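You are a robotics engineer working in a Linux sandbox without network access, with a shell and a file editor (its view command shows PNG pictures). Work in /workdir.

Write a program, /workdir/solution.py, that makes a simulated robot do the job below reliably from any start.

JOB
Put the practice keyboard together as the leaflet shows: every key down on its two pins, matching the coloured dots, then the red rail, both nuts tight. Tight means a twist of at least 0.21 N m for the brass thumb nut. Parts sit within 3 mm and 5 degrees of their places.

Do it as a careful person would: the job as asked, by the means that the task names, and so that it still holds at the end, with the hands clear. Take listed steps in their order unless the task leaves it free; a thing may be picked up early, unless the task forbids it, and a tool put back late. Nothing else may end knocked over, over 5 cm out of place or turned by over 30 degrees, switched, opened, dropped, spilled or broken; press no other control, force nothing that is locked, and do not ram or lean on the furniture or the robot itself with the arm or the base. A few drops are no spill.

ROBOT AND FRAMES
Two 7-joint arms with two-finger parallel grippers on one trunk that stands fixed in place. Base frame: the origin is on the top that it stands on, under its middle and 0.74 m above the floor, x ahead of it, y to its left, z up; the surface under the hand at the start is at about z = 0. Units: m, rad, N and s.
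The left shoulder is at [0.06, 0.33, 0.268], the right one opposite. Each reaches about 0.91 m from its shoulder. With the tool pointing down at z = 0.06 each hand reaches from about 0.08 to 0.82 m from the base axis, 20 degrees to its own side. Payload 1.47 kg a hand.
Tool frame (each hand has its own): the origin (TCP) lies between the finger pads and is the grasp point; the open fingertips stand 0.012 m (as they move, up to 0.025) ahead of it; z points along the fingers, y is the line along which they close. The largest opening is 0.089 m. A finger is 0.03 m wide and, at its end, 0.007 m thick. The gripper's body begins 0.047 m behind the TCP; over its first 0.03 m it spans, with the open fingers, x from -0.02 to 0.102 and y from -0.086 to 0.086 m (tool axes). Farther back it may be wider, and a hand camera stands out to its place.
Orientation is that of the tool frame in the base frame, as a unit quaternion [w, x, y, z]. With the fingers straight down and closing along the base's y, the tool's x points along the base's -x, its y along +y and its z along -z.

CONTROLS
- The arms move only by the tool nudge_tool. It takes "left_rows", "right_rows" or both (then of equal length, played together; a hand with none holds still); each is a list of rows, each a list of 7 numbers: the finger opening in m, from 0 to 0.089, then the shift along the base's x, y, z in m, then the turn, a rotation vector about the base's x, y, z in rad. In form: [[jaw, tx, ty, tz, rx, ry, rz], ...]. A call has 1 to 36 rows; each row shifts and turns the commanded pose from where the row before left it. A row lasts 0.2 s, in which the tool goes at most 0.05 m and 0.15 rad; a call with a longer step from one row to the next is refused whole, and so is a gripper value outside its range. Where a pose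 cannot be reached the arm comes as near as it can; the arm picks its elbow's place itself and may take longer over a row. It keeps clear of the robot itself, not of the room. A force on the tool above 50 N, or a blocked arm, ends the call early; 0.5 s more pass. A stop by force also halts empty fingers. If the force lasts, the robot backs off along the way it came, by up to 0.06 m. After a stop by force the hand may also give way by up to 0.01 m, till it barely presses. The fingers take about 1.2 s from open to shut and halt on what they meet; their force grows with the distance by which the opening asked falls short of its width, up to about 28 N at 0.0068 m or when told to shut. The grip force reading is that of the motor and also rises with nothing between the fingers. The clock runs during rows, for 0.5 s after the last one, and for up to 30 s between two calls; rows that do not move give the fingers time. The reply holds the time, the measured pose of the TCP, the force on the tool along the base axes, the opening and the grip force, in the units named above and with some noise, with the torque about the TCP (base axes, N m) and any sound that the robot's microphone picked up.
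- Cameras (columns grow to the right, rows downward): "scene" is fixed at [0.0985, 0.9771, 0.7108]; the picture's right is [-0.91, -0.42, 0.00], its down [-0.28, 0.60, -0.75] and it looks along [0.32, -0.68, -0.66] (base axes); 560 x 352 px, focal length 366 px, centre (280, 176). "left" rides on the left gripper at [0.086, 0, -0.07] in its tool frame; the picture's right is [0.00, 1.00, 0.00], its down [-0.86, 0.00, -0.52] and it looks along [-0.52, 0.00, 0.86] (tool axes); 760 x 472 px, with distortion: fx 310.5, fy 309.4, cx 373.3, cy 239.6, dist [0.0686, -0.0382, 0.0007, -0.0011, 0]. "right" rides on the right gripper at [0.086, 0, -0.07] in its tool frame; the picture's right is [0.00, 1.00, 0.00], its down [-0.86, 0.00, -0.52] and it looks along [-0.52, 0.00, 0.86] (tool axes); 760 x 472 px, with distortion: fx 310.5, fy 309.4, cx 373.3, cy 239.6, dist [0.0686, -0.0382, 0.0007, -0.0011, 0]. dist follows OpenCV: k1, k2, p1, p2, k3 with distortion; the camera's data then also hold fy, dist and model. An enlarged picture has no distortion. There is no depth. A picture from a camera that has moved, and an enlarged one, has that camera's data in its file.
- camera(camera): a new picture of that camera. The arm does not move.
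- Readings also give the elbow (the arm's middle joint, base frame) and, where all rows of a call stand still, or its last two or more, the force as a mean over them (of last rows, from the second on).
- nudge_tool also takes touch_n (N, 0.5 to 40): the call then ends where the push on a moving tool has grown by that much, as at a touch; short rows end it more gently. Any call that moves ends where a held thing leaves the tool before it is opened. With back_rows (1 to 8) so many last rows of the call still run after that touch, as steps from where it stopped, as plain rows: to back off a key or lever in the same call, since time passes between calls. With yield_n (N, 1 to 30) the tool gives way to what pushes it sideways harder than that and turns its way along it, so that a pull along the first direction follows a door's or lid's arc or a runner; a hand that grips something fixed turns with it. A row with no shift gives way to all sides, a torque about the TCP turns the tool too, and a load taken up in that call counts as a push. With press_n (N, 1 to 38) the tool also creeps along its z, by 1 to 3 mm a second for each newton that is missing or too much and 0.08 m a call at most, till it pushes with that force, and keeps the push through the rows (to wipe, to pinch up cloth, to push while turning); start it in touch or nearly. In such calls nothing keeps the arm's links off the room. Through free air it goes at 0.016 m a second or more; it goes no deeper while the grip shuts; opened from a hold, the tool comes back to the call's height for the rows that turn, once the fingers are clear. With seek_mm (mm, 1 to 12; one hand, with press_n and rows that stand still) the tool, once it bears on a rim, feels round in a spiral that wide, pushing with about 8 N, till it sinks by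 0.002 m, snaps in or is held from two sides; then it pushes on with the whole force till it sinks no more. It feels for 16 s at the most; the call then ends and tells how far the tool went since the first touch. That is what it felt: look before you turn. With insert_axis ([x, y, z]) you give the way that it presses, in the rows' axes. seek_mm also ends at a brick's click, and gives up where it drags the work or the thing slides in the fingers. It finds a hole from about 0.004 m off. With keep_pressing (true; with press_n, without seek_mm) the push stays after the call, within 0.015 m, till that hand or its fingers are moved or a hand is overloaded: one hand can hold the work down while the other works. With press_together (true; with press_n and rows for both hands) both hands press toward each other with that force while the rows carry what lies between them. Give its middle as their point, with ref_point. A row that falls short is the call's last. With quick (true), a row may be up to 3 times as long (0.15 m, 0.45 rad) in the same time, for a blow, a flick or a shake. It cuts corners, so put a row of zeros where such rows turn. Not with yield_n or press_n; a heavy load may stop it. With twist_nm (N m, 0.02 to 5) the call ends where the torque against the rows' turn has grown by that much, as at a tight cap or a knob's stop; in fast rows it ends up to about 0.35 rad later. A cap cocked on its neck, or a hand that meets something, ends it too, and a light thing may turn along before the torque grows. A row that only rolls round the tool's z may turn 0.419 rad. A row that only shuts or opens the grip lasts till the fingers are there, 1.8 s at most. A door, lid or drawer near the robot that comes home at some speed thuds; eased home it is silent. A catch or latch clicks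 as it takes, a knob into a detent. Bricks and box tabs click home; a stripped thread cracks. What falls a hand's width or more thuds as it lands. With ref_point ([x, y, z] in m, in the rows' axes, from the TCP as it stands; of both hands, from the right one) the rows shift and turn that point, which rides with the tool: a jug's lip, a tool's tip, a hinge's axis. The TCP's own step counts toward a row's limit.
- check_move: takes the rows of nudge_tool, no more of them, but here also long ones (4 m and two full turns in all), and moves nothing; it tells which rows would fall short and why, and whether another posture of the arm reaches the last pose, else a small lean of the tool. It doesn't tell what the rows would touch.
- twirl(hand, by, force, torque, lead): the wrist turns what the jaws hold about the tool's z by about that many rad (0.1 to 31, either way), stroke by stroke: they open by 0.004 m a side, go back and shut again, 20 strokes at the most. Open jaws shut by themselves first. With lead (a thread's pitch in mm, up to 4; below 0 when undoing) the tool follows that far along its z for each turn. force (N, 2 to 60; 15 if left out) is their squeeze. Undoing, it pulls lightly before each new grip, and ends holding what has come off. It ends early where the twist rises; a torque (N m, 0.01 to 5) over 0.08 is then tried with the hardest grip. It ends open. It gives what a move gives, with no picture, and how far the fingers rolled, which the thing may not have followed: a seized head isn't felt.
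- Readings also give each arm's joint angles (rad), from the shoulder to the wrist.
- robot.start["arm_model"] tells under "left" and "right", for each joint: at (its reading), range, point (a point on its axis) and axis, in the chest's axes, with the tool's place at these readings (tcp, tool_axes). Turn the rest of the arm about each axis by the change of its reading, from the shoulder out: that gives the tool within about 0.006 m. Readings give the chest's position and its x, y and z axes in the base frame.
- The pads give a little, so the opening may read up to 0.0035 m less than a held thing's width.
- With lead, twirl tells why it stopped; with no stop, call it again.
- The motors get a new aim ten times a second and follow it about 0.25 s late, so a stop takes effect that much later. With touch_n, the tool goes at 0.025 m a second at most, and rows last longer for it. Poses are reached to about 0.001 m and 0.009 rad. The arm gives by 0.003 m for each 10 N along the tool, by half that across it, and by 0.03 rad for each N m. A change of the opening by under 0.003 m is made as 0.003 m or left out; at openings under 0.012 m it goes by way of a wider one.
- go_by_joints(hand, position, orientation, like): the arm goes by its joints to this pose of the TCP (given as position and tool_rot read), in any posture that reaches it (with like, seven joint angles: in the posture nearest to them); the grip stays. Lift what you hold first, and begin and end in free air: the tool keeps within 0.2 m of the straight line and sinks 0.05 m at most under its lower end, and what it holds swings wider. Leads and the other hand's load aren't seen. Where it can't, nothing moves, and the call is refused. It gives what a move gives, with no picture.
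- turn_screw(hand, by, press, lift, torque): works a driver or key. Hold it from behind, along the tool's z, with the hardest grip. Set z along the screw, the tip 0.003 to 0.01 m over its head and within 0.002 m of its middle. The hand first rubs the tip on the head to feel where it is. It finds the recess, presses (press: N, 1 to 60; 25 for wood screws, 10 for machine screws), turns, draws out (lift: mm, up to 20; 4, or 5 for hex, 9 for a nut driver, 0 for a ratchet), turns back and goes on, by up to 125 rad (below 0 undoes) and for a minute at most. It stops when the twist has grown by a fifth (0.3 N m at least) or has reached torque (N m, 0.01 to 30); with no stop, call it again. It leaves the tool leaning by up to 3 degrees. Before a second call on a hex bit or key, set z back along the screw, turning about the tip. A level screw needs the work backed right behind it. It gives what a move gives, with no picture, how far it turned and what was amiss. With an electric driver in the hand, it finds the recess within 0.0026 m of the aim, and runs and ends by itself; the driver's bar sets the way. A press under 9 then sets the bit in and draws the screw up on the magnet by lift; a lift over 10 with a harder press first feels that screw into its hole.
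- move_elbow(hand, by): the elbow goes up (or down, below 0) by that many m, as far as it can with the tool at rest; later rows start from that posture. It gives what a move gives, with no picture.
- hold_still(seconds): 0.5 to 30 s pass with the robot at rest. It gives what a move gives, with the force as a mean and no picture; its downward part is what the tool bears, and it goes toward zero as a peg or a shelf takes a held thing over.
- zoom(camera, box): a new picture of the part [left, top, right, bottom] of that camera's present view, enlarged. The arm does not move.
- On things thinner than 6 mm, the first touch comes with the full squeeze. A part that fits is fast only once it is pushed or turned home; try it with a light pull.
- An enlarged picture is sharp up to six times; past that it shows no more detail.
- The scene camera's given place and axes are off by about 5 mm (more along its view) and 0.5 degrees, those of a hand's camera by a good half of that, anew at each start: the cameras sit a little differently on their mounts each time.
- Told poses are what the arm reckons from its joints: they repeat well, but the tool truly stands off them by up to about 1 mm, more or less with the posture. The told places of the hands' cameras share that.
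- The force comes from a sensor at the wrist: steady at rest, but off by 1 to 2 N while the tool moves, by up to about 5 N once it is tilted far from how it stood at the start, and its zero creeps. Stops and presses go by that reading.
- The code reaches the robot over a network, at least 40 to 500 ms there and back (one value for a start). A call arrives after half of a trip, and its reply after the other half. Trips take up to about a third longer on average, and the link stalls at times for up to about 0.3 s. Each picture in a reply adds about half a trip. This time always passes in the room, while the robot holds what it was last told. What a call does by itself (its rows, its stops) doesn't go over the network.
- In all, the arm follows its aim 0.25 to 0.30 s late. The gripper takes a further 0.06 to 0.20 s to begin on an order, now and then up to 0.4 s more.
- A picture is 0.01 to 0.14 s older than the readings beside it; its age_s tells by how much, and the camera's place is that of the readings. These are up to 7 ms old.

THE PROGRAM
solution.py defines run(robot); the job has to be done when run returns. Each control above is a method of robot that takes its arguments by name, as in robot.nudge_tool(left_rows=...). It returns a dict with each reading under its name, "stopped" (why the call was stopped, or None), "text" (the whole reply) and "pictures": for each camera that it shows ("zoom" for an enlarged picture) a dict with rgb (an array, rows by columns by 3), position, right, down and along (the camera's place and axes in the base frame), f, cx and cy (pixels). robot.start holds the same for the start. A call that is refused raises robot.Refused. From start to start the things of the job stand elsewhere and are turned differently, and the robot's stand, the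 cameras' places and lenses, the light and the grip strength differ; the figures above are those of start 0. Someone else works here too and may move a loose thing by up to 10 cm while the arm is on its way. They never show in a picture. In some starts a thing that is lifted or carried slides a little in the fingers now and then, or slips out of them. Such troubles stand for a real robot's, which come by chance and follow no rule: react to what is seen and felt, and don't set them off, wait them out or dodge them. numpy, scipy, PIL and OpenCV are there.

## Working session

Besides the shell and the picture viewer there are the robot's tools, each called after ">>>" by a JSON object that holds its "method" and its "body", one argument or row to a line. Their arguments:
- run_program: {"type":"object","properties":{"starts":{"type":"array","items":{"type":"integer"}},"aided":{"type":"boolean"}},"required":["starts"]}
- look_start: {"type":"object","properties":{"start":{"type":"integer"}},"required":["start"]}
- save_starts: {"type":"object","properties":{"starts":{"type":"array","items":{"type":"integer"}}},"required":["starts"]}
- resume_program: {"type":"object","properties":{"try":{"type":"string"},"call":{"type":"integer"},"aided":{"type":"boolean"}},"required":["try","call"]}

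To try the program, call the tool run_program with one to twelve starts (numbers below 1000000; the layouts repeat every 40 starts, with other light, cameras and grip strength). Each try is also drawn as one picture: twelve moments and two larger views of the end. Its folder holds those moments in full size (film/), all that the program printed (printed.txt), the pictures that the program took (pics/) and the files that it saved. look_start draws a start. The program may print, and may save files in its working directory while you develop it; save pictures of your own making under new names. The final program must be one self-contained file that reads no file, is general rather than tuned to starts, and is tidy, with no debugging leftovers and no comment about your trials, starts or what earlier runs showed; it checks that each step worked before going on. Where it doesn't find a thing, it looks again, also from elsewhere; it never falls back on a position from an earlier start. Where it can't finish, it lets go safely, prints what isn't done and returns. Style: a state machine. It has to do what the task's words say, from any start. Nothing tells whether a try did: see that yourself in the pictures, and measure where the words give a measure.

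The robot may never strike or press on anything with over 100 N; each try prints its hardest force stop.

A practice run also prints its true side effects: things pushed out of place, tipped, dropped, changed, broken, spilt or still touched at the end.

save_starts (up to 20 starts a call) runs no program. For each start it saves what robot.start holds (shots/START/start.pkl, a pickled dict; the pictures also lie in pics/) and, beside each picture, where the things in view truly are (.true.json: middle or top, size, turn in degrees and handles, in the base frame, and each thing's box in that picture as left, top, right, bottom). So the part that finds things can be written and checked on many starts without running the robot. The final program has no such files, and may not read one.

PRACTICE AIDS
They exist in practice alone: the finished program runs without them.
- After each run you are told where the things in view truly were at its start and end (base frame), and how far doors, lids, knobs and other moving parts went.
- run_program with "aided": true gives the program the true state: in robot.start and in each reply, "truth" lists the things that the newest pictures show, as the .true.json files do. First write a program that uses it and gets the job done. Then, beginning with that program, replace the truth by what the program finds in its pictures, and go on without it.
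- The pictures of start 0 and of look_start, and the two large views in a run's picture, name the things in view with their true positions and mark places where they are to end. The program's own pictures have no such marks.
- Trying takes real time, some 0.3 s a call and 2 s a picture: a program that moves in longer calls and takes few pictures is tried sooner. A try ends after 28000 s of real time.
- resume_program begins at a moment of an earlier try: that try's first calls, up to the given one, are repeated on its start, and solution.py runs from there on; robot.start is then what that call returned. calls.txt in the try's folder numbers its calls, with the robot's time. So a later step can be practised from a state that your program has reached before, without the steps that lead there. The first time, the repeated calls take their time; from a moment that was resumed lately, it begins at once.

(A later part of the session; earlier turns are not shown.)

>>> {"method": "run_program", "body": {
  "starts": [0,3,6],
  "aided": true
}}

```text
start 0: the program ran to its end; ended at 363 s after 222 calls; force stops 0; side effects: none; picture: runs/024_start0/film.png
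truly, at the start (base frame, m): key frame middle [0.411, 0.094, 0.042], turned -94.0 degrees; white c key middle [0.483, -0.362, 0.011], turned 99.0 degrees; white d key middle [0.375, 0.323, 0.011], turned -89.0 degrees; white e key middle [0.382, -0.067, 0.011], turned -90.0 degrees; white f key middle [0.42, -0.282, 0.011], turned -88.0 degrees; white g key middle [0.39, 0.244, 0.011], turned -90.0 degrees; white a key middle [0.386, -0.165, 0.011], turned -91.0 degrees; white b key middle [0.302, 0.547, 0.011], turned -115.0 degrees; white top c key middle [0.39, 0.425, 0.011], turned -90.0 degrees; black key middle [0.398, 0.278, 0.017], turned -91.0 degrees; black key middle [0.367, 0.373, 0.017], turned -92.0 degrees; black key middle [0.416, 0.458, 0.017], turned -90.0 degrees; black key middle [0.462, -0.109, 0.017], turned -89.0 degrees; black key middle [0.188, -0.209, 0.017], turned 94.0 degrees; key stop rail middle [0.177, 0.101, 0.007], turned 88.0 degrees; brass thumb nut middle [0.133, 0.146, 0.008], turned -93.0 degrees
truly, at the end (base frame, m): key frame middle [0.411, 0.094, 0.042], turned -94.0 degrees; white c key middle [0.423, 0.175, 0.042], turned -94.0 degrees; white d key middle [0.421, 0.152, 0.042], turned -94.0 degrees; white e key middle [0.42, 0.129, 0.042], turned -94.0 degrees; white f key middle [0.418, 0.105, 0.042], turned -94.0 degrees; white g key middle [0.416, 0.082, 0.042], turned -93.0 degrees; white a key middle [0.414, 0.058, 0.042], turned -94.0 degrees; white b key middle [0.302, 0.547, 0.011], turned -115.0 degrees; white top c key middle [0.39, 0.425, 0.011], turned -90.0 degrees; black key middle [0.398, 0.278, 0.017], turned -91.0 degrees; black key middle [0.367, 0.373, 0.017], turned -92.0 degrees; black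 key middle [0.416, 0.458, 0.017], turned -90.0 degrees; black key middle [0.462, -0.109, 0.017], turned -89.0 degrees; black key middle [0.188, -0.209, 0.017], turned 94.0 degrees; key stop rail middle [0.177, 0.101, 0.007], turned 88.0 degrees; brass thumb nut middle [0.133, 0.146, 0.008], turned -93.0 degrees
A hand could not be moved clear.
Not done: white key B
Not done: white key top C
Not done: black key 1
Not done: black key 2
Not done: black key 3
Not done: black key 4
Not done: black key 5
Not done: red rail
Not done: thumb nut 1
Not done: thumb nut 2
fitted 6 {'survey': 1, 'calibrate': 1, 'choose': 17, 'locate': 6, 'grasp': 6, 'carry': 6, 'lower': 6, 'release': 6, 'inspect': 6, 'recover': 10, 'finish': 1} grip 28.7 real 542 cpu 33

start 3: the program ran to its end; ended at 889 s after 535 calls; force stops 0; side effects: none; picture: runs/024_start3/film.png
truly, at the start (base frame, m): key frame middle [0.36, 0.033, 0.042], turned -88.0 degrees; white c key middle [0.444, -0.266, 0.011], turned -93.0 degrees; white d key middle [0.318, 0.28, 0.011], turned -93.0 degrees; white e key middle [0.34, -0.114, 0.011], turned -90.0 degrees; white f key middle [0.334, -0.315, 0.011], turned -91.0 degrees; white g key middle [0.312, 0.2, 0.011], turned -91.0 degrees; white a key middle [0.385, -0.216, 0.011], turned -90.0 degrees; white b key middle [0.334, 0.444, 0.011], turned -90.0 degrees; white top c key middle [0.324, 0.367, 0.011], turned -93.0 degrees; black key middle [0.366, 0.237, 0.017], turned -90.0 degrees; black key middle [0.366, 0.323, 0.017], turned -90.0 degrees; black key middle [0.366, 0.408, 0.017], turned -90.0 degrees; black key middle [0.433, -0.151, 0.017], turned 88.0 degrees; black key middle [0.309, -0.39, 0.017], turned -98.0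 degrees; key stop rail middle [0.159, -0.008, 0.007], turned -92.0 degrees; brass thumb nut middle [0.059, 0.223, 0.008], turned -127.0 degrees
truly, at the end (base frame, m): key frame middle [0.36, 0.033, 0.042], turned -88.0 degrees; white c key middle [0.363, 0.116, 0.042], turned -88.0 degrees; white d key middle [0.364, 0.092, 0.042], turned -88.0 degrees; white e key middle [0.364, 0.069, 0.042], turned -88.0 degrees; white f key middle [0.366, 0.045, 0.042], turned -88.0 degrees; white g key middle [0.367, 0.022, 0.042], turned -88.0 degrees; white a key middle [0.368, -0.001, 0.042], turned -87.0 degrees; white b key middle [0.369, -0.025, 0.042], turned -88.0 degrees; white top c key middle [0.37, -0.048, 0.042], turned -87.0 degrees; black key middle [0.389, 0.108, 0.048], turned -87.0 degrees; black key middle [0.39, 0.079, 0.048], turned -88.0 degrees; black key middle [0.392, 0.038, 0.048], turned -88.0 degrees; black key middle [0.433, -0.151, 0.017], turned 88.0 degrees; black key middle [0.36, 0.19, 0.017], turned -87.0 degrees; key stop rail middle [0.159, -0.008, 0.007], turned -92.0 degrees; brass thumb nut middle [0.091, -0.116, 0.008], turned 67.0 degrees
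Not done: black key 4
Not done: black key 5
Not done: red rail
Not done: thumb nut 1
Not done: thumb nut 2
fitted 11 {'survey': 4, 'calibrate': 4, 'choose': 18, 'locate': 15, 'grasp': 15, 'carry': 32, 'lower': 29, 'release': 11, 'inspect': 11, 'recover': 4, 'finish': 1, 'shift': 1} grip 28.9 real 1335 cpu 89

start 6: the program ran to its end; ended at 766 s after 455 calls; force stops 0; side effects: none; picture: runs/024_start6/film.png
truly, at the start (base frame, m): key frame middle [0.477, 0.037, 0.042], turned -90.0 degrees; white c key middle [0.499, -0.215, 0.011], turned -94.0 degrees; white d key middle [0.371, 0.521, 0.011], turned -88.0 degrees; white e key middle [0.388, -0.11, 0.011], turned -89.0 degrees; white f key middle [0.497, -0.34, 0.011], turned -96.0 degrees; white g key middle [0.389, 0.193, 0.011], turned -90.0 degrees; white a key middle [0.116, 0.018, 0.011], turned -172.0 degrees; white b key middle [0.39, 0.451, 0.011], turned -90.0 degrees; white top c key middle [0.389, 0.365, 0.011], turned -92.0 degrees; black key middle [0.385, 0.245, 0.017], turned -81.0 degrees; black key middle [0.395, 0.321, 0.017], turned -93.0 degrees; black key middle [0.416, 0.408, 0.017], turned -90.0 degrees; black key middle [0.38, -0.148, 0.017], turned -89.0 degrees; black key middle [0.422, -0.279, 0.017], turned -93.0 degrees; key stop rail middle [0.184, 0.122, 0.007], turned -91.0 degrees; brass thumb nut middle [0.243, 0.237, 0.008], turned 171.0 degrees
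truly, at the end (base frame, m): key frame middle [0.477, 0.038, 0.042], turned -90.0 degrees; white c key middle [0.483, 0.12, 0.042], turned -89.0 degrees; white d key middle [0.483, 0.097, 0.042], turned -90.0 degrees; white e key middle [0.483, 0.073, 0.042], turned -90.0 degrees; white f key middle [0.483, 0.049, 0.042], turned -89.0 degrees; white g key middle [0.484, 0.026, 0.042], turned -90.0 degrees; white a key middle [0.483, 0.002, 0.042], turned -90.0 degrees; white b key middle [0.484, -0.021, 0.042], turned -90.0 degrees; white top c key middle [0.483, -0.044, 0.042], turned -89.0 degrees; black key middle [0.508, 0.111, 0.048], turned -89.0 degrees; black key middle [0.509, 0.082, 0.048], turned -90.0 degrees; black key middle [0.381, 0.19, 0.017], turned -89.0 degrees; black key middle [0.38, -0.148, 0.017], turned -89.0 degrees; black key middle [0.422, -0.279, 0.017], turned -93.0 degrees; key stop rail middle [0.184, 0.122, 0.007], turned -91.0 degrees; brass thumb nut middle [0.243, 0.237, 0.008], turned 171.0 degrees
Not done: black key 3
Not done: black key 4
Not done: black key 5
Not done: red rail
Not done: thumb nut 1
Not done: thumb nut 2
fitted 10 {'survey': 2, 'calibrate': 2, 'choose': 21, 'locate': 14, 'grasp': 13, 'carry': 26, 'lower': 25, 'release': 10, 'inspect': 10, 'recover': 7, 'finish': 1, 'shift': 1} grip 28.6 real 1196 cpu 58
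```

```bash
cd /workdir && ls runs/024_start0 && wc -l src/*.py && cat src/e_job.py
```

```text
calls.txt
film
film.png
log.txt
pics
printed.txt
solution.py
   88 src/a_base.py
  213 src/b_shapes.py
  289 src/c_vision.py
  165 src/d_arm.py
  609 src/e_job.py
 1364 total


# ---------------------------------------------------------------- the job

@dataclass
class Step:
    """One line of the leaflet: a kind of part and its pose in the frame when it is in place."""
    name: str
    kind: str
    seat: np.ndarray
    fitted: bool = False


def leaflet():
    def at(x, y, z, yaw=0.0):
        return pose(np.array([x, y, z]) * MM, yaw)

    steps = [Step(f"white key {note}", note, at(WHITE_PIN_X, y, FELT_Z)) for note, y in zip(NOTES, WHITE_Y)]
    steps += [Step(f"black key {k + 1}", "black", at(BLACK_PIN_X, y, FELT_Z)) for k, y in enumerate(BLACK_Y)]
    steps.append(Step("red rail", "rail", at(STUD_X, 0, CHEEK_Z, np.pi / 2)))
    steps += [Step(f"thumb nut {k + 1}", "nut", at(STUD_X, y, CHEEK_Z + 14)) for k, y in enumerate((STUD_Y, -STUD_Y))]
    return steps


@dataclass
class Hold:
    """How a kind of part is gripped, in m."""
    height: float
    width: float
    depth: float            # how far the fingertips reach down its sides
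    fitting: np.ndarray     # places along it from which it can be put in its seat
    shifting: np.ndarray    # places along it from which it can be moved about

    def grasp(self, along, yaw=0.0, pitch=0.0):
        """The hand's pose in the part's own frame."""
        tips = pose((along, 0, max(self.height - self.depth, 0.003 + 0.015 * abs(np.sin(pitch)))), yaw, pitch)
        return tips @ pose((0, 0, fingertip(self.width)))


def key_hold(width, pin_x, by_stud=False):
    """Keys are fitted with the fingers behind the balance pins and clear of the studs."""
    fitting = np.array([55, 60] if by_stud else [55, 65, 75, 85]) - pin_x
    return Hold(0.020, width * MM, 0.008, fitting * MM, np.arange(-70, 100, 15) * MM)


HOLDS = {note: key_hold(width, WHITE_PIN_X, note in (NOTES[0], NOTES[-1])) for note, width in zip(NOTES, WHITE_WIDTH)}
HOLDS.update(black=key_hold(BLACK_WIDTH, BLACK_PIN_X),
             rail=Hold(0.014, 0.022, 0.009, np.arange(-15, -80, -15) * MM, np.arange(-100, 101, 20) * MM),
             nut=Hold(0.016, 0.0275, 0.012, np.zeros(1), np.zeros(1)))


def gripper_clearance(hand, opening, points):
    """How far the gripper stays from the nearest of some points on other things."""
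    inner = opening / 2 / MM
    solids = np.array([     # x from, x to, |y| from, |y| to, lowest z: pads, their backs, links, body, camera
        (-15.5, 15.5, inner, inner + 7.3, -25), (-9, 9, inner, inner + 14, -16.5), (-14, 14, inner, inner + 18, 13),
        (-9, 9, inner, inner + 26, 18), (-9, 9, inner, inner + 38, 26), (-9, 9, inner, inner + 60, 32),
        (-31, 26, 0, 52, 46), (-112, -70, 0, 25, 63)]) * MM
    x, y, z = apply(inverse(hand), points).T[:, :, None]
    outside = np.maximum.reduce([solids[:, 0] - x, x - solids[:, 1], solids[:, 2] - abs(y), abs(y) - solids[:, 3],
                                 solids[:, 4] - z])
    return float(outside.min(initial=0.05))


@dataclass
class Plan:
    """One way to take a part, to its seat or else to a free spot on the table."""
    cost: float
    part: Sighting
    arm: Arm
    grasp: np.ndarray       # the hand's pose in the part's frame
    opening: float
    seat: np.ndarray = None     # in the frame

    @property
    def hand(self):
        return self.part.pose @ self.grasp


# Camera places for the left arm, mirrored for the right: over the table (x, y, yaw),
# and about the frame's middle (x, y, z, yaw, tilt).
LOOKOUTS = [(0.17, 0.08, -0.3), (0.42, 0.13, 0.0), (0.40, 0.53, 0.3), (0.14, 0.66, 1.3)]
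STUDY = [(-0.02, 0, 0.27, 0, 0.5), (-0.13, 0.09, 0.27, -0.5, 0.3), (-0.14, 0, 0.22, 0, 0.05),
         (-0.13, -0.09, 0.27, 0.6, 0.3), (0, -0.08, 0.25, 1.57, 0.4), (-0.02, -0.1, 0.2, 1.57, 0),
         (0.04, -0.05, 0.29, 2.5, 0.4)]
HIGH, CARRY_HEIGHT, HOVER_HEIGHT = 0.37, 0.17, 0.085
NEAREST, FARTHEST = 0.19, 0.69      # the wrist's reach from the shoulder
WRIST = (0, 0, 0.15)

# Spreads for the fits. The pads keep a part parallel to themselves.
IN_HAND = (0.002, 0.001, 0.001, 0.004, 0.03, 0.008)
RAIL_IN_HAND = (0.002, 0.001, 0.0005, 1e-5, 0.03, 1e-5)
STANDING = (0.003, 0.003, 0.0005, 0.001, 0.001, 0.01)
SEATED = (0.001, 0.0003, 0.003, 0.003, 0.03, 0.003)
ROUND_ABOUT = [pose((x * MM, y * MM, 0)) for x, y, _ in grid((-9, 0, 9), (-9, 0, 9), 0)]

TIGHT = 0.27            # N m; the job asks for 0.21
PITCH = 0.001
MOST_STROKES, MOST_VISITS = 30, 10

CELL = 0.005
TABLE_CELLS = np.stack(np.meshgrid(np.arange(0, 0.6, CELL), np.arange(-0.8, 0.9, CELL), 0, indexing="ij"), -1)[:, :, 0]
CLUTTER_HEIGHT = 0.12   # assumed for whatever else stands on the table


def believable(seen):
    return seen.share > 0.7 and seen.colour > (0.45 if seen.kind == "nut" else 0.6) and seen.count >= 25


def on_cells(points):
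    """The table's cells that lie under some points."""
    covered = np.zeros(TABLE_CELLS.shape[:2], bool)
    cells = np.rint((points - TABLE_CELLS[0, 0])[:, :2] / CELL).astype(int)
    covered[tuple(cells[((cells >= 0) & (cells < covered.shape)).all(1)].T)] = True
    return covered


def key_release(step, held):
    """A key's pose in the frame as it is let go.

    The fingers have to stay above the neighbours, so the key is tilted nose down
    till its front pin has entered as well; it slides the rest down its pins.
    """
    black = step.kind == "black"
    beside = CHEEK_Z if step.kind in (NOTES[0], NOTES[-1]) else FELT_Z + 20
    front = ((BLACK_FRONT_X - BLACK_PIN_X) if black else (WHITE_FRONT_X - WHITE_PIN_X)) * MM
    tip = apply(inverse(held), [-0.015, 0, -fingertip(0)])
    nose = (FELT_Z + 3.5) * MM
    tilt = np.clip(((beside + 1) * MM - tip[2] - nose) / (tip[0] - front), 0, 0.1)
    return pose(step.seat[:3, 3] + (0.01 * tilt, 0, nose - FELT_Z * MM - front * tilt), 0, -tilt)


def descent(goal, height, snags, radius, lean=0.0):
    """A part's poses on its way down to a goal, from a height above it.

    Within the ranges of height where it may snag on a tip, it creeps and circles by `radius`.
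    It leans lengthwise for most of the way, so that one end meets its tip before the other.
    """
    way = []
    while height > 0:
        circling = radius and any(low < height <= high for low, high in snags)
        phase = len(way) * np.pi / 3
        circle = radius * circling * np.array([np.cos(phase), np.sin(phase), 0, 0, 0, 5.5 * np.sin(1.4 * phase)])
        way.append(raised(goal, height) @ twist(circle) @ pose(pitch=lean * min(height / 0.012, 1)))
        creep = 0.3 * MM if circling else 4 * MM
        height = max([height - creep] + [high for _, high in snags if high < height])
    return way + [goal]


class State(Enum):
    SURVEY = auto()
    CALIBRATE = auto()
    CHOOSE = auto()
    LOCATE = auto()
    GRASP = auto()
    SHIFT = auto()
    CARRY = auto()
    LOWER = auto()
    TIGHTEN = auto()
    RELEASE = auto()
    INSPECT = auto()
    RECOVER = auto()
    FINISH = auto()


class Assembly:
    """The state machine. Each state is the method of its name and returns the next state."""

    def __init__(self, robot):
        self.robot = robot
        self.arms = [Arm(robot, "left"), Arm(robot, "right")]
        self.steps = leaflet()
        self.frame = None       # the frame's pose
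        self.loose = []         # sightings of the parts on the table
        self.viewed = np.zeros(TABLE_CELLS.shape[:2], bool)
        self.bare = np.zeros(TABLE_CELLS.shape[:2], bool)   # where the table's top has been seen
        self.clutter = np.zeros((0, 3))     # points on top of things that are none of the parts
        self.arm, self.step, self.plan = self.arms[0], self.steps[0], None
        self.held = None        # the part's pose in the hand, while one is held
        self.failed = []        # hand poses at which a grasp came to nothing
        self.visits = Counter()

    def run(self):
        state = State.SURVEY
        while state is not State.FINISH and self.visits[state] < MOST_VISITS:
            self.visits[state] += 1
            try:
                state = getattr(self, state.name.lower())()
            except (Halted, self.robot.Refused):
                state = State.RECOVER
        self.finish()

    # ------------------------------------------------------------ what is where

    def screens(self):
        """What stands in the frame and may hide other things."""
        return [(SHAPES[step.kind], self.frame @ step.seat) for step in self.steps if step.fitted]

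    def in_frame(self, points):
        return (np.abs(apply(inverse(self.frame), points)[..., :2]) < (0.15, 0.113)).all(-1)

    def take_stock(self, view, kinds, centre=None, radius=0.5):
        """Notes the parts of these kinds that a picture shows on the table, and returns them."""
        like, shown = view.material("table", TABLE_CELLS)
        self.viewed |= shown
        self.bare |= shown & (like > 0.5)
        found = [seen for kind in kinds for seen in detect(view, kind, centre, radius) if believable(seen)]
        if any(step.fitted for step in self.steps):
            eye, nearer = view.camera[:3, 3], 1 - FELT_Z * MM / view.camera[2, 3]
            found = [seen for seen in found
                     if seen.kind == "dots" or not self.in_frame(eye + nearer * (seen.pose[:3, 3] - eye))]
        for seen in found:
            def same(other):
                near = apart(other.pose, seen.pose) < 0.018
                return other.kind == seen.kind and (near or seen.kind not in ("black", "nut"))
            if all(other.merit < seen.merit for other in self.loose if same(other)):
                self.loose = [other for other in self.loose if not same(other)] + [seen]
        return found

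    def obstacles(self, part=None):
        """Points on top of the frame and of all parts but the given one."""
        things = [(SHAPES[seen.kind], seen.pose) for seen in self.loose if seen is not part]
        things += [(SHAPES["frame"], self.frame), *self.screens()]
        return np.vstack([apply(where, shape.roof) for shape, where in things])

    def by_robot(self):
        """The table's cells round the arms' bases and the trunk."""
        return np.linalg.norm(TABLE_CELLS[..., None, :2] - self.arm.posts, axis=-1).min(-1) < POST_RADIUS

    def map_clutter(self):
        """Whatever hides a broad patch of the table in all views, and is no part, has to be kept clear of."""
        known = on_cells(self.obstacles()) | self.in_frame(TABLE_CELLS)
        hidden_cells = self.viewed & ~self.bare & ~self.by_robot() & (distance_transform_edt(~known) * CELL > 0.02)
        self.clutter = TABLE_CELLS[binary_opening(hidden_cells, np.ones((6, 6)))] + (0, 0, CLUTTER_HEIGHT)

    def holds_part(self):
        return self.arm.jaw == 0 and abs(self.arm.opening - HOLDS[self.step.kind].width) < 0.004

    def see_held(self, view):
        """Measures the part in the fingers; tells whether it was seen there."""
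        kind = self.step.kind
        pads = self.plan.grasp @ pose((0, 0, -0.02))
        slides = [pads @ pose((x * MM, 0, z * MM), 0, pitch) @ inverse(pads)
                  for x, z, pitch in grid((-7, 0, 7), (-4, 0), (-0.15, 0, 0.15))]
        seen = search(view, kind, view.hand @ self.held, slides, RAIL_IN_HAND if kind == "rail" else IN_HAND)
        if seen.share > 0.6:
            self.held = inverse(view.hand) @ seen.pose
        return seen.share > 0.6

    def see_frame(self, view, screens=()):
        """Measures the frame again; tells whether it was seen at or near its last place."""
        screens = [*self.screens(), *screens]
        seen = search(view, "dots", self.frame, ROUND_ABOUT, STANDING, screens, 0.7)
        found = seen.share > 0.6 and seen.count > 60
        if found:
            self.frame = refit(view, "frame", seen.pose, STANDING, 1.5 * MM, screens).pose
        return found

    def find_frame(self):
        """Looks for the frame from higher up, in case it has been moved."""
        side = 0.1 * np.cos(2.0 * sum(self.visits.values()))
        place = np.array([min(self.frame[0, 3], 0.42) - 0.08, self.frame[1, 3] + side, 0.45])
        self.arm.travel(camera_over(place, heading(self.arm.aim), 0.4), self.load())
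        for seen in detect(self.arm.look(), "dots", self.frame[:2, 3], 0.3)[:1]:
            if believable(seen):
                self.frame = flat(seen.pose)

    def load(self):
        return () if self.held is None else apply(self.held, SHAPES[self.step.kind].corners)

    # ------------------------------------------------------------ planning

    def ways(self, kind, arm):
        """Grasps of a part, each with the seat that it serves, if any, and what speaks against it."""
        hold, seat, half_turn = HOLDS[kind], self.step.seat, pose(yaw=np.pi)
        yaws = np.arange(16) * np.pi / 8 if kind == "nut" else (0, np.pi)
        for along, yaw in itertools.product(hold.fitting, yaws):
            grasp, against = hold.grasp(along), abs(along - hold.fitting[0])
            if kind == "nut":
                yield hold.grasp(0, yaw), seat @ pose(yaw=arm.side * np.pi / 2 - heading(self.frame) - yaw), 0
            elif kind == "rail":
                yield pose(yaw=yaw) @ grasp, seat, against
                yield pose(yaw=yaw) @ grasp, seat @ half_turn, against
            elif yaw == 0:
                yield grasp, seat, against
        for along, yaw, pitch in itertools.product(hold.shifting, yaws, (0, 0.25, -0.25, 0.5)):
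            yield hold.grasp(along, yaw, pitch), None, 1 + 3 * abs(along) + abs(pitch)

    def plans(self, part, arm):
        """The ways to take a part that are in an arm's reach, with their costs."""
        points, clutter = (points[np.linalg.norm(points[:, :2] - part.pose[:2, 3], axis=1) < 0.22]
                           for points in (self.obstacles(part), self.clutter))
        width = HOLDS[part.kind].width
        for grasp, seat, cost in self.ways(part.kind, arm):
            hand = part.pose @ grasp
            reach = onward = np.linalg.norm(apply(hand, WRIST)[:2] - arm.shoulder)
            if seat is not None:
                pick, place = arm.polar(hand), arm.polar(self.frame @ seat @ grasp)
                onward = place[0]
                cost += 0.02 * abs(pick[2] - place[2]) + 0.02 * abs(place[2] - np.pi)
            if not NEAREST < reach < FARTHEST or onward > FARTHEST:
                continue
            cost += max(reach, onward) + 2 * max(0.26 - reach, 0)
            cost += sum(2.0 for other in self.failed if np.linalg.norm(step_between(other, hand)) < 0.009)
            for margin in (0.006 if part.kind == "nut" else 0.0035, 0.002):
                room = gripper_clearance(hand, width + 2 * margin, points)
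                if room > 0.002:
                    break
            cost += 20 * max(0.006 - room, 0) + 1500 * min(max(0.0005 - room, 0), 0.004)
            cost += 150 * min(max(-gripper_clearance(hand, width + 2 * margin, clutter), 0), 0.02)
            yield Plan(cost, part, arm, grasp, width + 2 * margin, seat)

    def best_plan(self, parts, arms):
        plans = [plan for part in parts for arm in arms for plan in self.plans(part, arm)]
        for plan in sorted(plans, key=lambda plan: plan.cost)[:40]:
            reach = plan.arm.polar(plan.hand)[0]
            if 0.27 < reach < 0.6 or plan.arm.can_reach(plan.hand):
                return plan
        return None

    def free_spot(self):
        """A pose on the table for the held part, with room round it and in easy reach."""
        arm, kind = self.arm, self.step.kind
        free = self.bare & ~on_cells(self.obstacles()) & ~self.in_frame(TABLE_CELLS) & ~self.by_robot()
        free &= TABLE_CELLS[..., 0] < FAR_LIMIT
        room = distance_transform_edt(np.pad(free, 1))[1:-1, 1:-1] * CELL
        room = np.minimum(room, distance_transform_edt(~on_cells(self.clutter)) * CELL / 3)
        fitter = min(self.arms, key=lambda other: other.polar(self.frame @ self.step.seat)[0])
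        places, spots = TABLE_CELLS[::2, ::2].reshape(-1, 3), []
        for yaw in heading(self.frame) + np.arange(12) * np.pi / 6:
            turned = pose(yaw=yaw)
            under = (places[:, None] + apply(turned, SHAPES[kind].corners) - TABLE_CELLS[0, 0]) / CELL
            least = map_coordinates(room, [under[..., 0], under[..., 1]], order=0).min(1)
            cost = 30 * np.maximum(0.03 - least, 0) + 0.03 * abs(wrap(yaw - heading(self.frame)))
            cost += 0.3 * np.linalg.norm(places[:, :2] - self.frame[:2, 3], axis=1)
            for user, wrist in ((arm, apply(turned @ self.plan.grasp, WRIST)), (fitter, np.zeros(3))):
                reach = np.linalg.norm((places + wrist)[:, :2] - user.shoulder, axis=1)
                cost += 20 * np.maximum(np.abs(reach - 0.455) - 0.2, 0)
            spots.append((cost.min(), pose(places[cost.argmin()], yaw)))
        return min(spots, key=lambda spot: spot[0])[1]

    def release_pose(self):
        """The held part's pose in the frame as it is let go."""
        if self.step.kind == "nut":
            return raised(self.plan.seat, 0.004)
        return self.plan.seat if self.step.kind == "rail" else key_release(self.step, self.held)

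    # ------------------------------------------------------------ small actions

    def park(self, arm):
        parked = pose((0.25, 0.62 * arm.side, HIGH), arm.side)
        if np.linalg.norm(arm.aim[:3, 3] - parked[:3, 3]) > 0.02:
            arm.rise_to(HIGH)
            arm.travel(parked)

    def use(self, arm):
        """Makes room for one arm by parking the other at its own side."""
        for self.arm in self.arms:
            if self.arm is not arm:
                self.park(self.arm)
        self.arm = arm

    def let_go(self):
        self.held = None
        self.arm.grip(self.arm.opening + 0.006)

    # ------------------------------------------------------------ states

    def survey(self):
        """Looks over the whole table for the frame and the loose parts."""
        kinds = {"dots"} | {step.kind for step in self.steps if not step.fitted}
        aside = 0.03 * np.sin(2.0 * (self.visits[State.SURVEY] - 1))
        self.loose = []
        for arm in self.arms:
            arm.jaw = OPEN
            arm.rise_to(HIGH)
        for arm in self.arms:
            self.use(arm)
            for x, y, yaw in LOOKOUTS:
                arm.follow(arm.route(camera_over((x + abs(aside), (y + aside) * arm.side, 0.46), yaw * arm.side, 0.3)))
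                self.take_stock(arm.look(), kinds)
        for seen in self.loose:
            if seen.kind == "dots":
                self.frame = flat(seen.pose)
        self.loose = [seen for seen in self.loose if seen.kind != "dots"]
        if self.frame is None:
            return State.SURVEY
        if not self.plan:
            self.map_clutter()
        return State.CALIBRATE

    def calibrate(self):
        """Finds how each camera sits on its hand, from the frame seen under several turns."""
        for arm in self.arms[::-1]:
            if arm.calibrated:
                continue
            self.use(arm)
            views, frames = [], []
            for x, y, z, yaw, tilt in STUDY:
                arm.follow(arm.route(pose(self.frame[:3, 3]) @ camera_over((x, y * arm.side, z), yaw * arm.side, tilt)))
                view = arm.look()
                seen = search(view, "frame", flat(self.frame), ROUND_ABOUT, LYING, self.screens(), 0.72)
                if seen.share > 0.6:
                    self.frame = refit(view, "frame", seen.pose, screens=self.screens()).pose
                    views.append(view)
                    frames.append(self.frame)
            if len(views) < 4:
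                return State.SURVEY
            mount_error, frame, share = find_mount_error(views, frames, self.screens())
            if share < 0.6:
                return State.SURVEY
            arm.mount_error, arm.calibrated, self.frame = mount_error, True, frame
        return State.CHOOSE

    def choose(self):
        """Takes the leaflet's next step, and settles the part and the arm for it."""
        step = next((step for step in self.steps if not step.fitted), None)
        if step is None:
            return State.FINISH
        if step is not self.step:
            self.step, self.visits = step, Counter()
        self.arm.rise_to(CARRY_HEIGHT)
        plan = self.best_plan([seen for seen in self.loose if seen.kind == step.kind], self.arms)
        if plan is None:
            return State.SURVEY
        self.plan = plan
        self.use(plan.arm)
        return State.LOCATE

    def locate(self):
        """Looks at the chosen part and its neighbours from close by, and from higher up if it is not there."""
        arm, expected = self.arm, self.plan.part
        arm.jaw = OPEN
        self.loose.remove(expected)
        for back, height in ((0.06, 0.26), (0.1, 0.45)):
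            middle = pose(expected.pose[:3, 3], heading(self.plan.hand))
            lookout = arm.polar(middle @ camera_over((-back, 0, height), 0, 0.3))
            lookout[0] = np.clip(lookout[0], 0.25, 0.62)
            arm.follow(arm.route(arm.from_polar(lookout)))
            view = arm.look()
            found = self.take_stock(view, [expected.kind], expected.pose[:2, 3], 0.28)
            if found:
                break
        near = [seen for seen in found if apart(seen.pose, expected.pose) < 0.02]
        if not near:
            return State.CHOOSE
        part = near[0]
        self.loose = [seen for seen in self.loose if seen.kind != part.kind or apart(seen.pose, part.pose) > 0.018]
        for other in self.loose:
            if apart(other.pose, part.pose) < 0.25:
                seen = refit(view, other.kind, flat(other.pose), reach=7 * MM)
                if seen.share > 0.6 and seen.count > 40:
                    other.pose = seen.pose
        self.loose.append(part)
        plan = self.best_plan([part], [arm])
        if plan is None:
            return State.CHOOSE
        self.plan = plan
        return State.GRASP

    def grasp(self):
        """Checks the part's place once more from just above it, and grips it."""
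        arm, plan = self.arm, self.plan
        self.failed.append(plan.hand)
        arm.jaw = plan.opening
        arm.travel(raised(plan.hand, CARRY_HEIGHT - plan.hand[2, 3]))
        if not arm.feel(raised(plan.hand, HOVER_HEIGHT - plan.hand[2, 3])):
            return State.CHOOSE
        seen = refit(arm.look(), plan.part.kind, flat(plan.part.pose), reach=3 * MM)
        if seen.share < 0.6 or seen.colour < 0.3 or apart(seen.pose, plan.part.pose) > 0.004:
            return State.CHOOSE
        plan.part.pose = flat(seen.pose)
        if not arm.feel(plan.hand):
            return State.CHOOSE
        arm.grip(0)
        if not self.holds_part():
            arm.grip(max(arm.opening + 0.004, plan.opening))
            return State.CHOOSE
        self.failed.pop()
        self.loose.remove(plan.part)
        self.held = inverse(plan.grasp)
        return State.SHIFT if plan.seat is None else State.CARRY

    def shift(self):
        """Sets the part down at a free spot, where it can be gripped for fitting."""
        arm, spot = self.arm, self.free_spot()
        target = spot @ self.plan.grasp
        arm.rise_to(CARRY_HEIGHT)
        arm.travel(raised(target, CARRY_HEIGHT - target[2, 3]), self.load())
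        self.see_held(arm.look())
        arm.feel(spot @ inverse(self.held))
        self.let_go()
        self.loose.append(Sighting(self.step.kind, spot))
        return State.CHOOSE

    def carry(self):
        """Brings the part over the frame and measures both in one picture."""
        arm, kind, again = self.arm, self.step.kind, self.visits[State.CARRY] - 1
        hand = self.plan.seat @ self.plan.grasp
        place = (-0.04, 0.6 * hand[1, 3] + 0.03 * np.sin(2.0 * again), 0.27)
        arm.rise_to(CARRY_HEIGHT)
        arm.travel(self.frame @ camera_over(place, heading(hand), 0.4), self.load())
        view = arm.look()
        if not self.holds_part() or not self.see_held(view):
            return State.RECOVER
        if not self.see_frame(view, [(SHAPES[kind], view.hand @ self.held)]):
            self.find_frame()
            return State.CARRY
        return State.LOWER

    def lower(self):
        """Lowers the part on its pins or studs, circling over their tips where the fit is close."""
        arm, kind, again = self.arm, self.step.kind, self.visits[State.LOWER] - 1
        goal = self.release_pose()
        tips = (STUD_TIP_Z if kind in ("rail", "nut") else PIN_TIP_Z) * MM - goal[2, 3]
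        snags, radius, lean, ends = [(tips - 0.004, tips + 0.002)], min(again, 4) * 0.45 * MM, 0, [(0, 0, 0)]
        if kind == "rail":
            snags, radius = [(tips - 0.007, tips + 0.005)], 0.7 * MM + radius / 2
            lean, ends = -0.03 * np.sign(self.plan.grasp[0, 0]), grid((-0.105, 0.105), 0, 0)
        elif kind != "nut":
            snags, ends = snags + [(0, 0.007)], grid((-0.105, 0), 0, 0)
        top = snags[0][1]
        arm.move(self.frame @ raised(goal, top + 0.004) @ pose(pitch=lean) @ inverse(self.held))
        if not self.see_held(arm.look()):
            return State.RECOVER
        goal = self.release_pose()
        way = [self.frame @ part @ inverse(self.held) for part in descent(goal, top, snags, radius, lean)]
        arm.follow(way, touch_n=TOUCH + 2 * (radius > 0))
        view = arm.look()
        seen = self.holds_part() and self.see_held(view)
        self.short = short = (apply(inverse(self.frame) @ view.hand @ self.held, ends) - apply(goal, ends))[:, 2].max()
        if not seen or short > (0.005 if kind == "rail" else 0.003 if kind != "nut" else 0.004):
            arm.move(raised(arm.aim, top + 0.01), 0.01)
            return State.CARRY
        return State.TIGHTEN if kind == "nut" else State.RELEASE

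    def tighten(self):
        """Screws the nut down stroke by stroke, till two strokes in a row end at the twist asked for."""
        arm, nut = self.arm, self.arm.aim @ self.held
        axis = pose(nut[:3, 3] + (0, 0, self.plan.grasp[2, 3]))
        lowest = self.step.seat[2, 3] + self.plan.grasp[2, 3]
        bearing = arm.polar(axis)[1] + 0.15 * arm.side
        yaws = np.linspace(*sorted((bearing, 1.75 * arm.side), reverse=True), 20)
        stops = 0
        for _ in range(MOST_STROKES):
            self.let_go()
            arm.move(axis @ pose(yaw=yaws[0]))
            arm.grip(0)
            if not self.holds_part():
                return State.RECOVER
            sunk = np.minimum(PITCH * (yaws[0] - yaws) / (2 * np.pi), max(axis[2, 3] - lowest, 0))
            arm.follow([axis @ pose((0, 0, -z), yaw) for yaw, z in zip(yaws[1:], sunk[1:])], twist_nm=TIGHT)
            axis = raised(axis, -np.interp(-heading(arm.hand), -yaws, sunk))
            stops = stops + 1 if arm.reply["stopped"] else 0
            if stops == 2:
                return State.RELEASE
        self.let_go()
        return State.FINISH

    def release(self):
        self.let_go()
        self.arm.move(raised(self.arm.aim, 0.04), 0.015)
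        return State.INSPECT

    def inspect(self):
        """Looks whether the part lies in its seat."""
        arm, step, again = self.arm, self.step, self.visits[State.INSPECT] - 1
        aside = step.seat[1, 3] - np.copysign(0.11 + 0.02 * np.sin(2.0 * again), step.seat[1, 3])
        arm.rise_to(0.14)
        arm.travel(self.frame @ camera_over((-0.05, aside, 0.26), 0, 0.35))
        view = arm.look()
        if not self.see_frame(view, [(SHAPES[step.kind], self.frame @ step.seat)]):
            self.find_frame()
            return State.INSPECT
        seat = self.frame @ step.seat
        seen = refit(view, step.kind, seat, SEATED, screens=self.screens())
        points = SHAPES[step.kind].corners
        self.off = off = np.abs(apply(inverse(seat) @ seen.pose, points) - points).max(0)
        step.fitted = seen.share > 0.6 and seen.colour > 0.2 and off.max() < 0.004
        return State.CHOOSE if step.fitted else State.INSPECT

    def recover(self):
        """After a move that was stopped or a part that is not where it was: backs off and takes stock."""
        arm = self.arm
        if not self.holds_part():
            self.held = None
            arm.grip(max(arm.opening, 0.015))
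        arm.follow(arm.line(raised(arm.aim, max(CARRY_HEIGHT - arm.aim[2, 3], 0.02)), 0.02))
        arm.lift_elbow()
        if self.held is not None:
            return State.SHIFT if self.plan.seat is None or self.visits[State.RECOVER] % 2 == 0 else State.CARRY
        return State.CHOOSE if all(arm.calibrated for arm in self.arms) else State.SURVEY

    def finish(self):
        """Puts down what is still held, takes the hands away and tells what is not done."""
        try:
            if self.held is not None and self.holds_part():
                self.shift()
            for arm in self.arms:
                self.park(arm)
        except (Halted, self.robot.Refused):
            print("A hand could not be moved clear.")
        for step in self.steps:
            if not step.fitted:
                print(f"Not done: {step.name}")


def run(robot):
    Assembly(robot).run()
```

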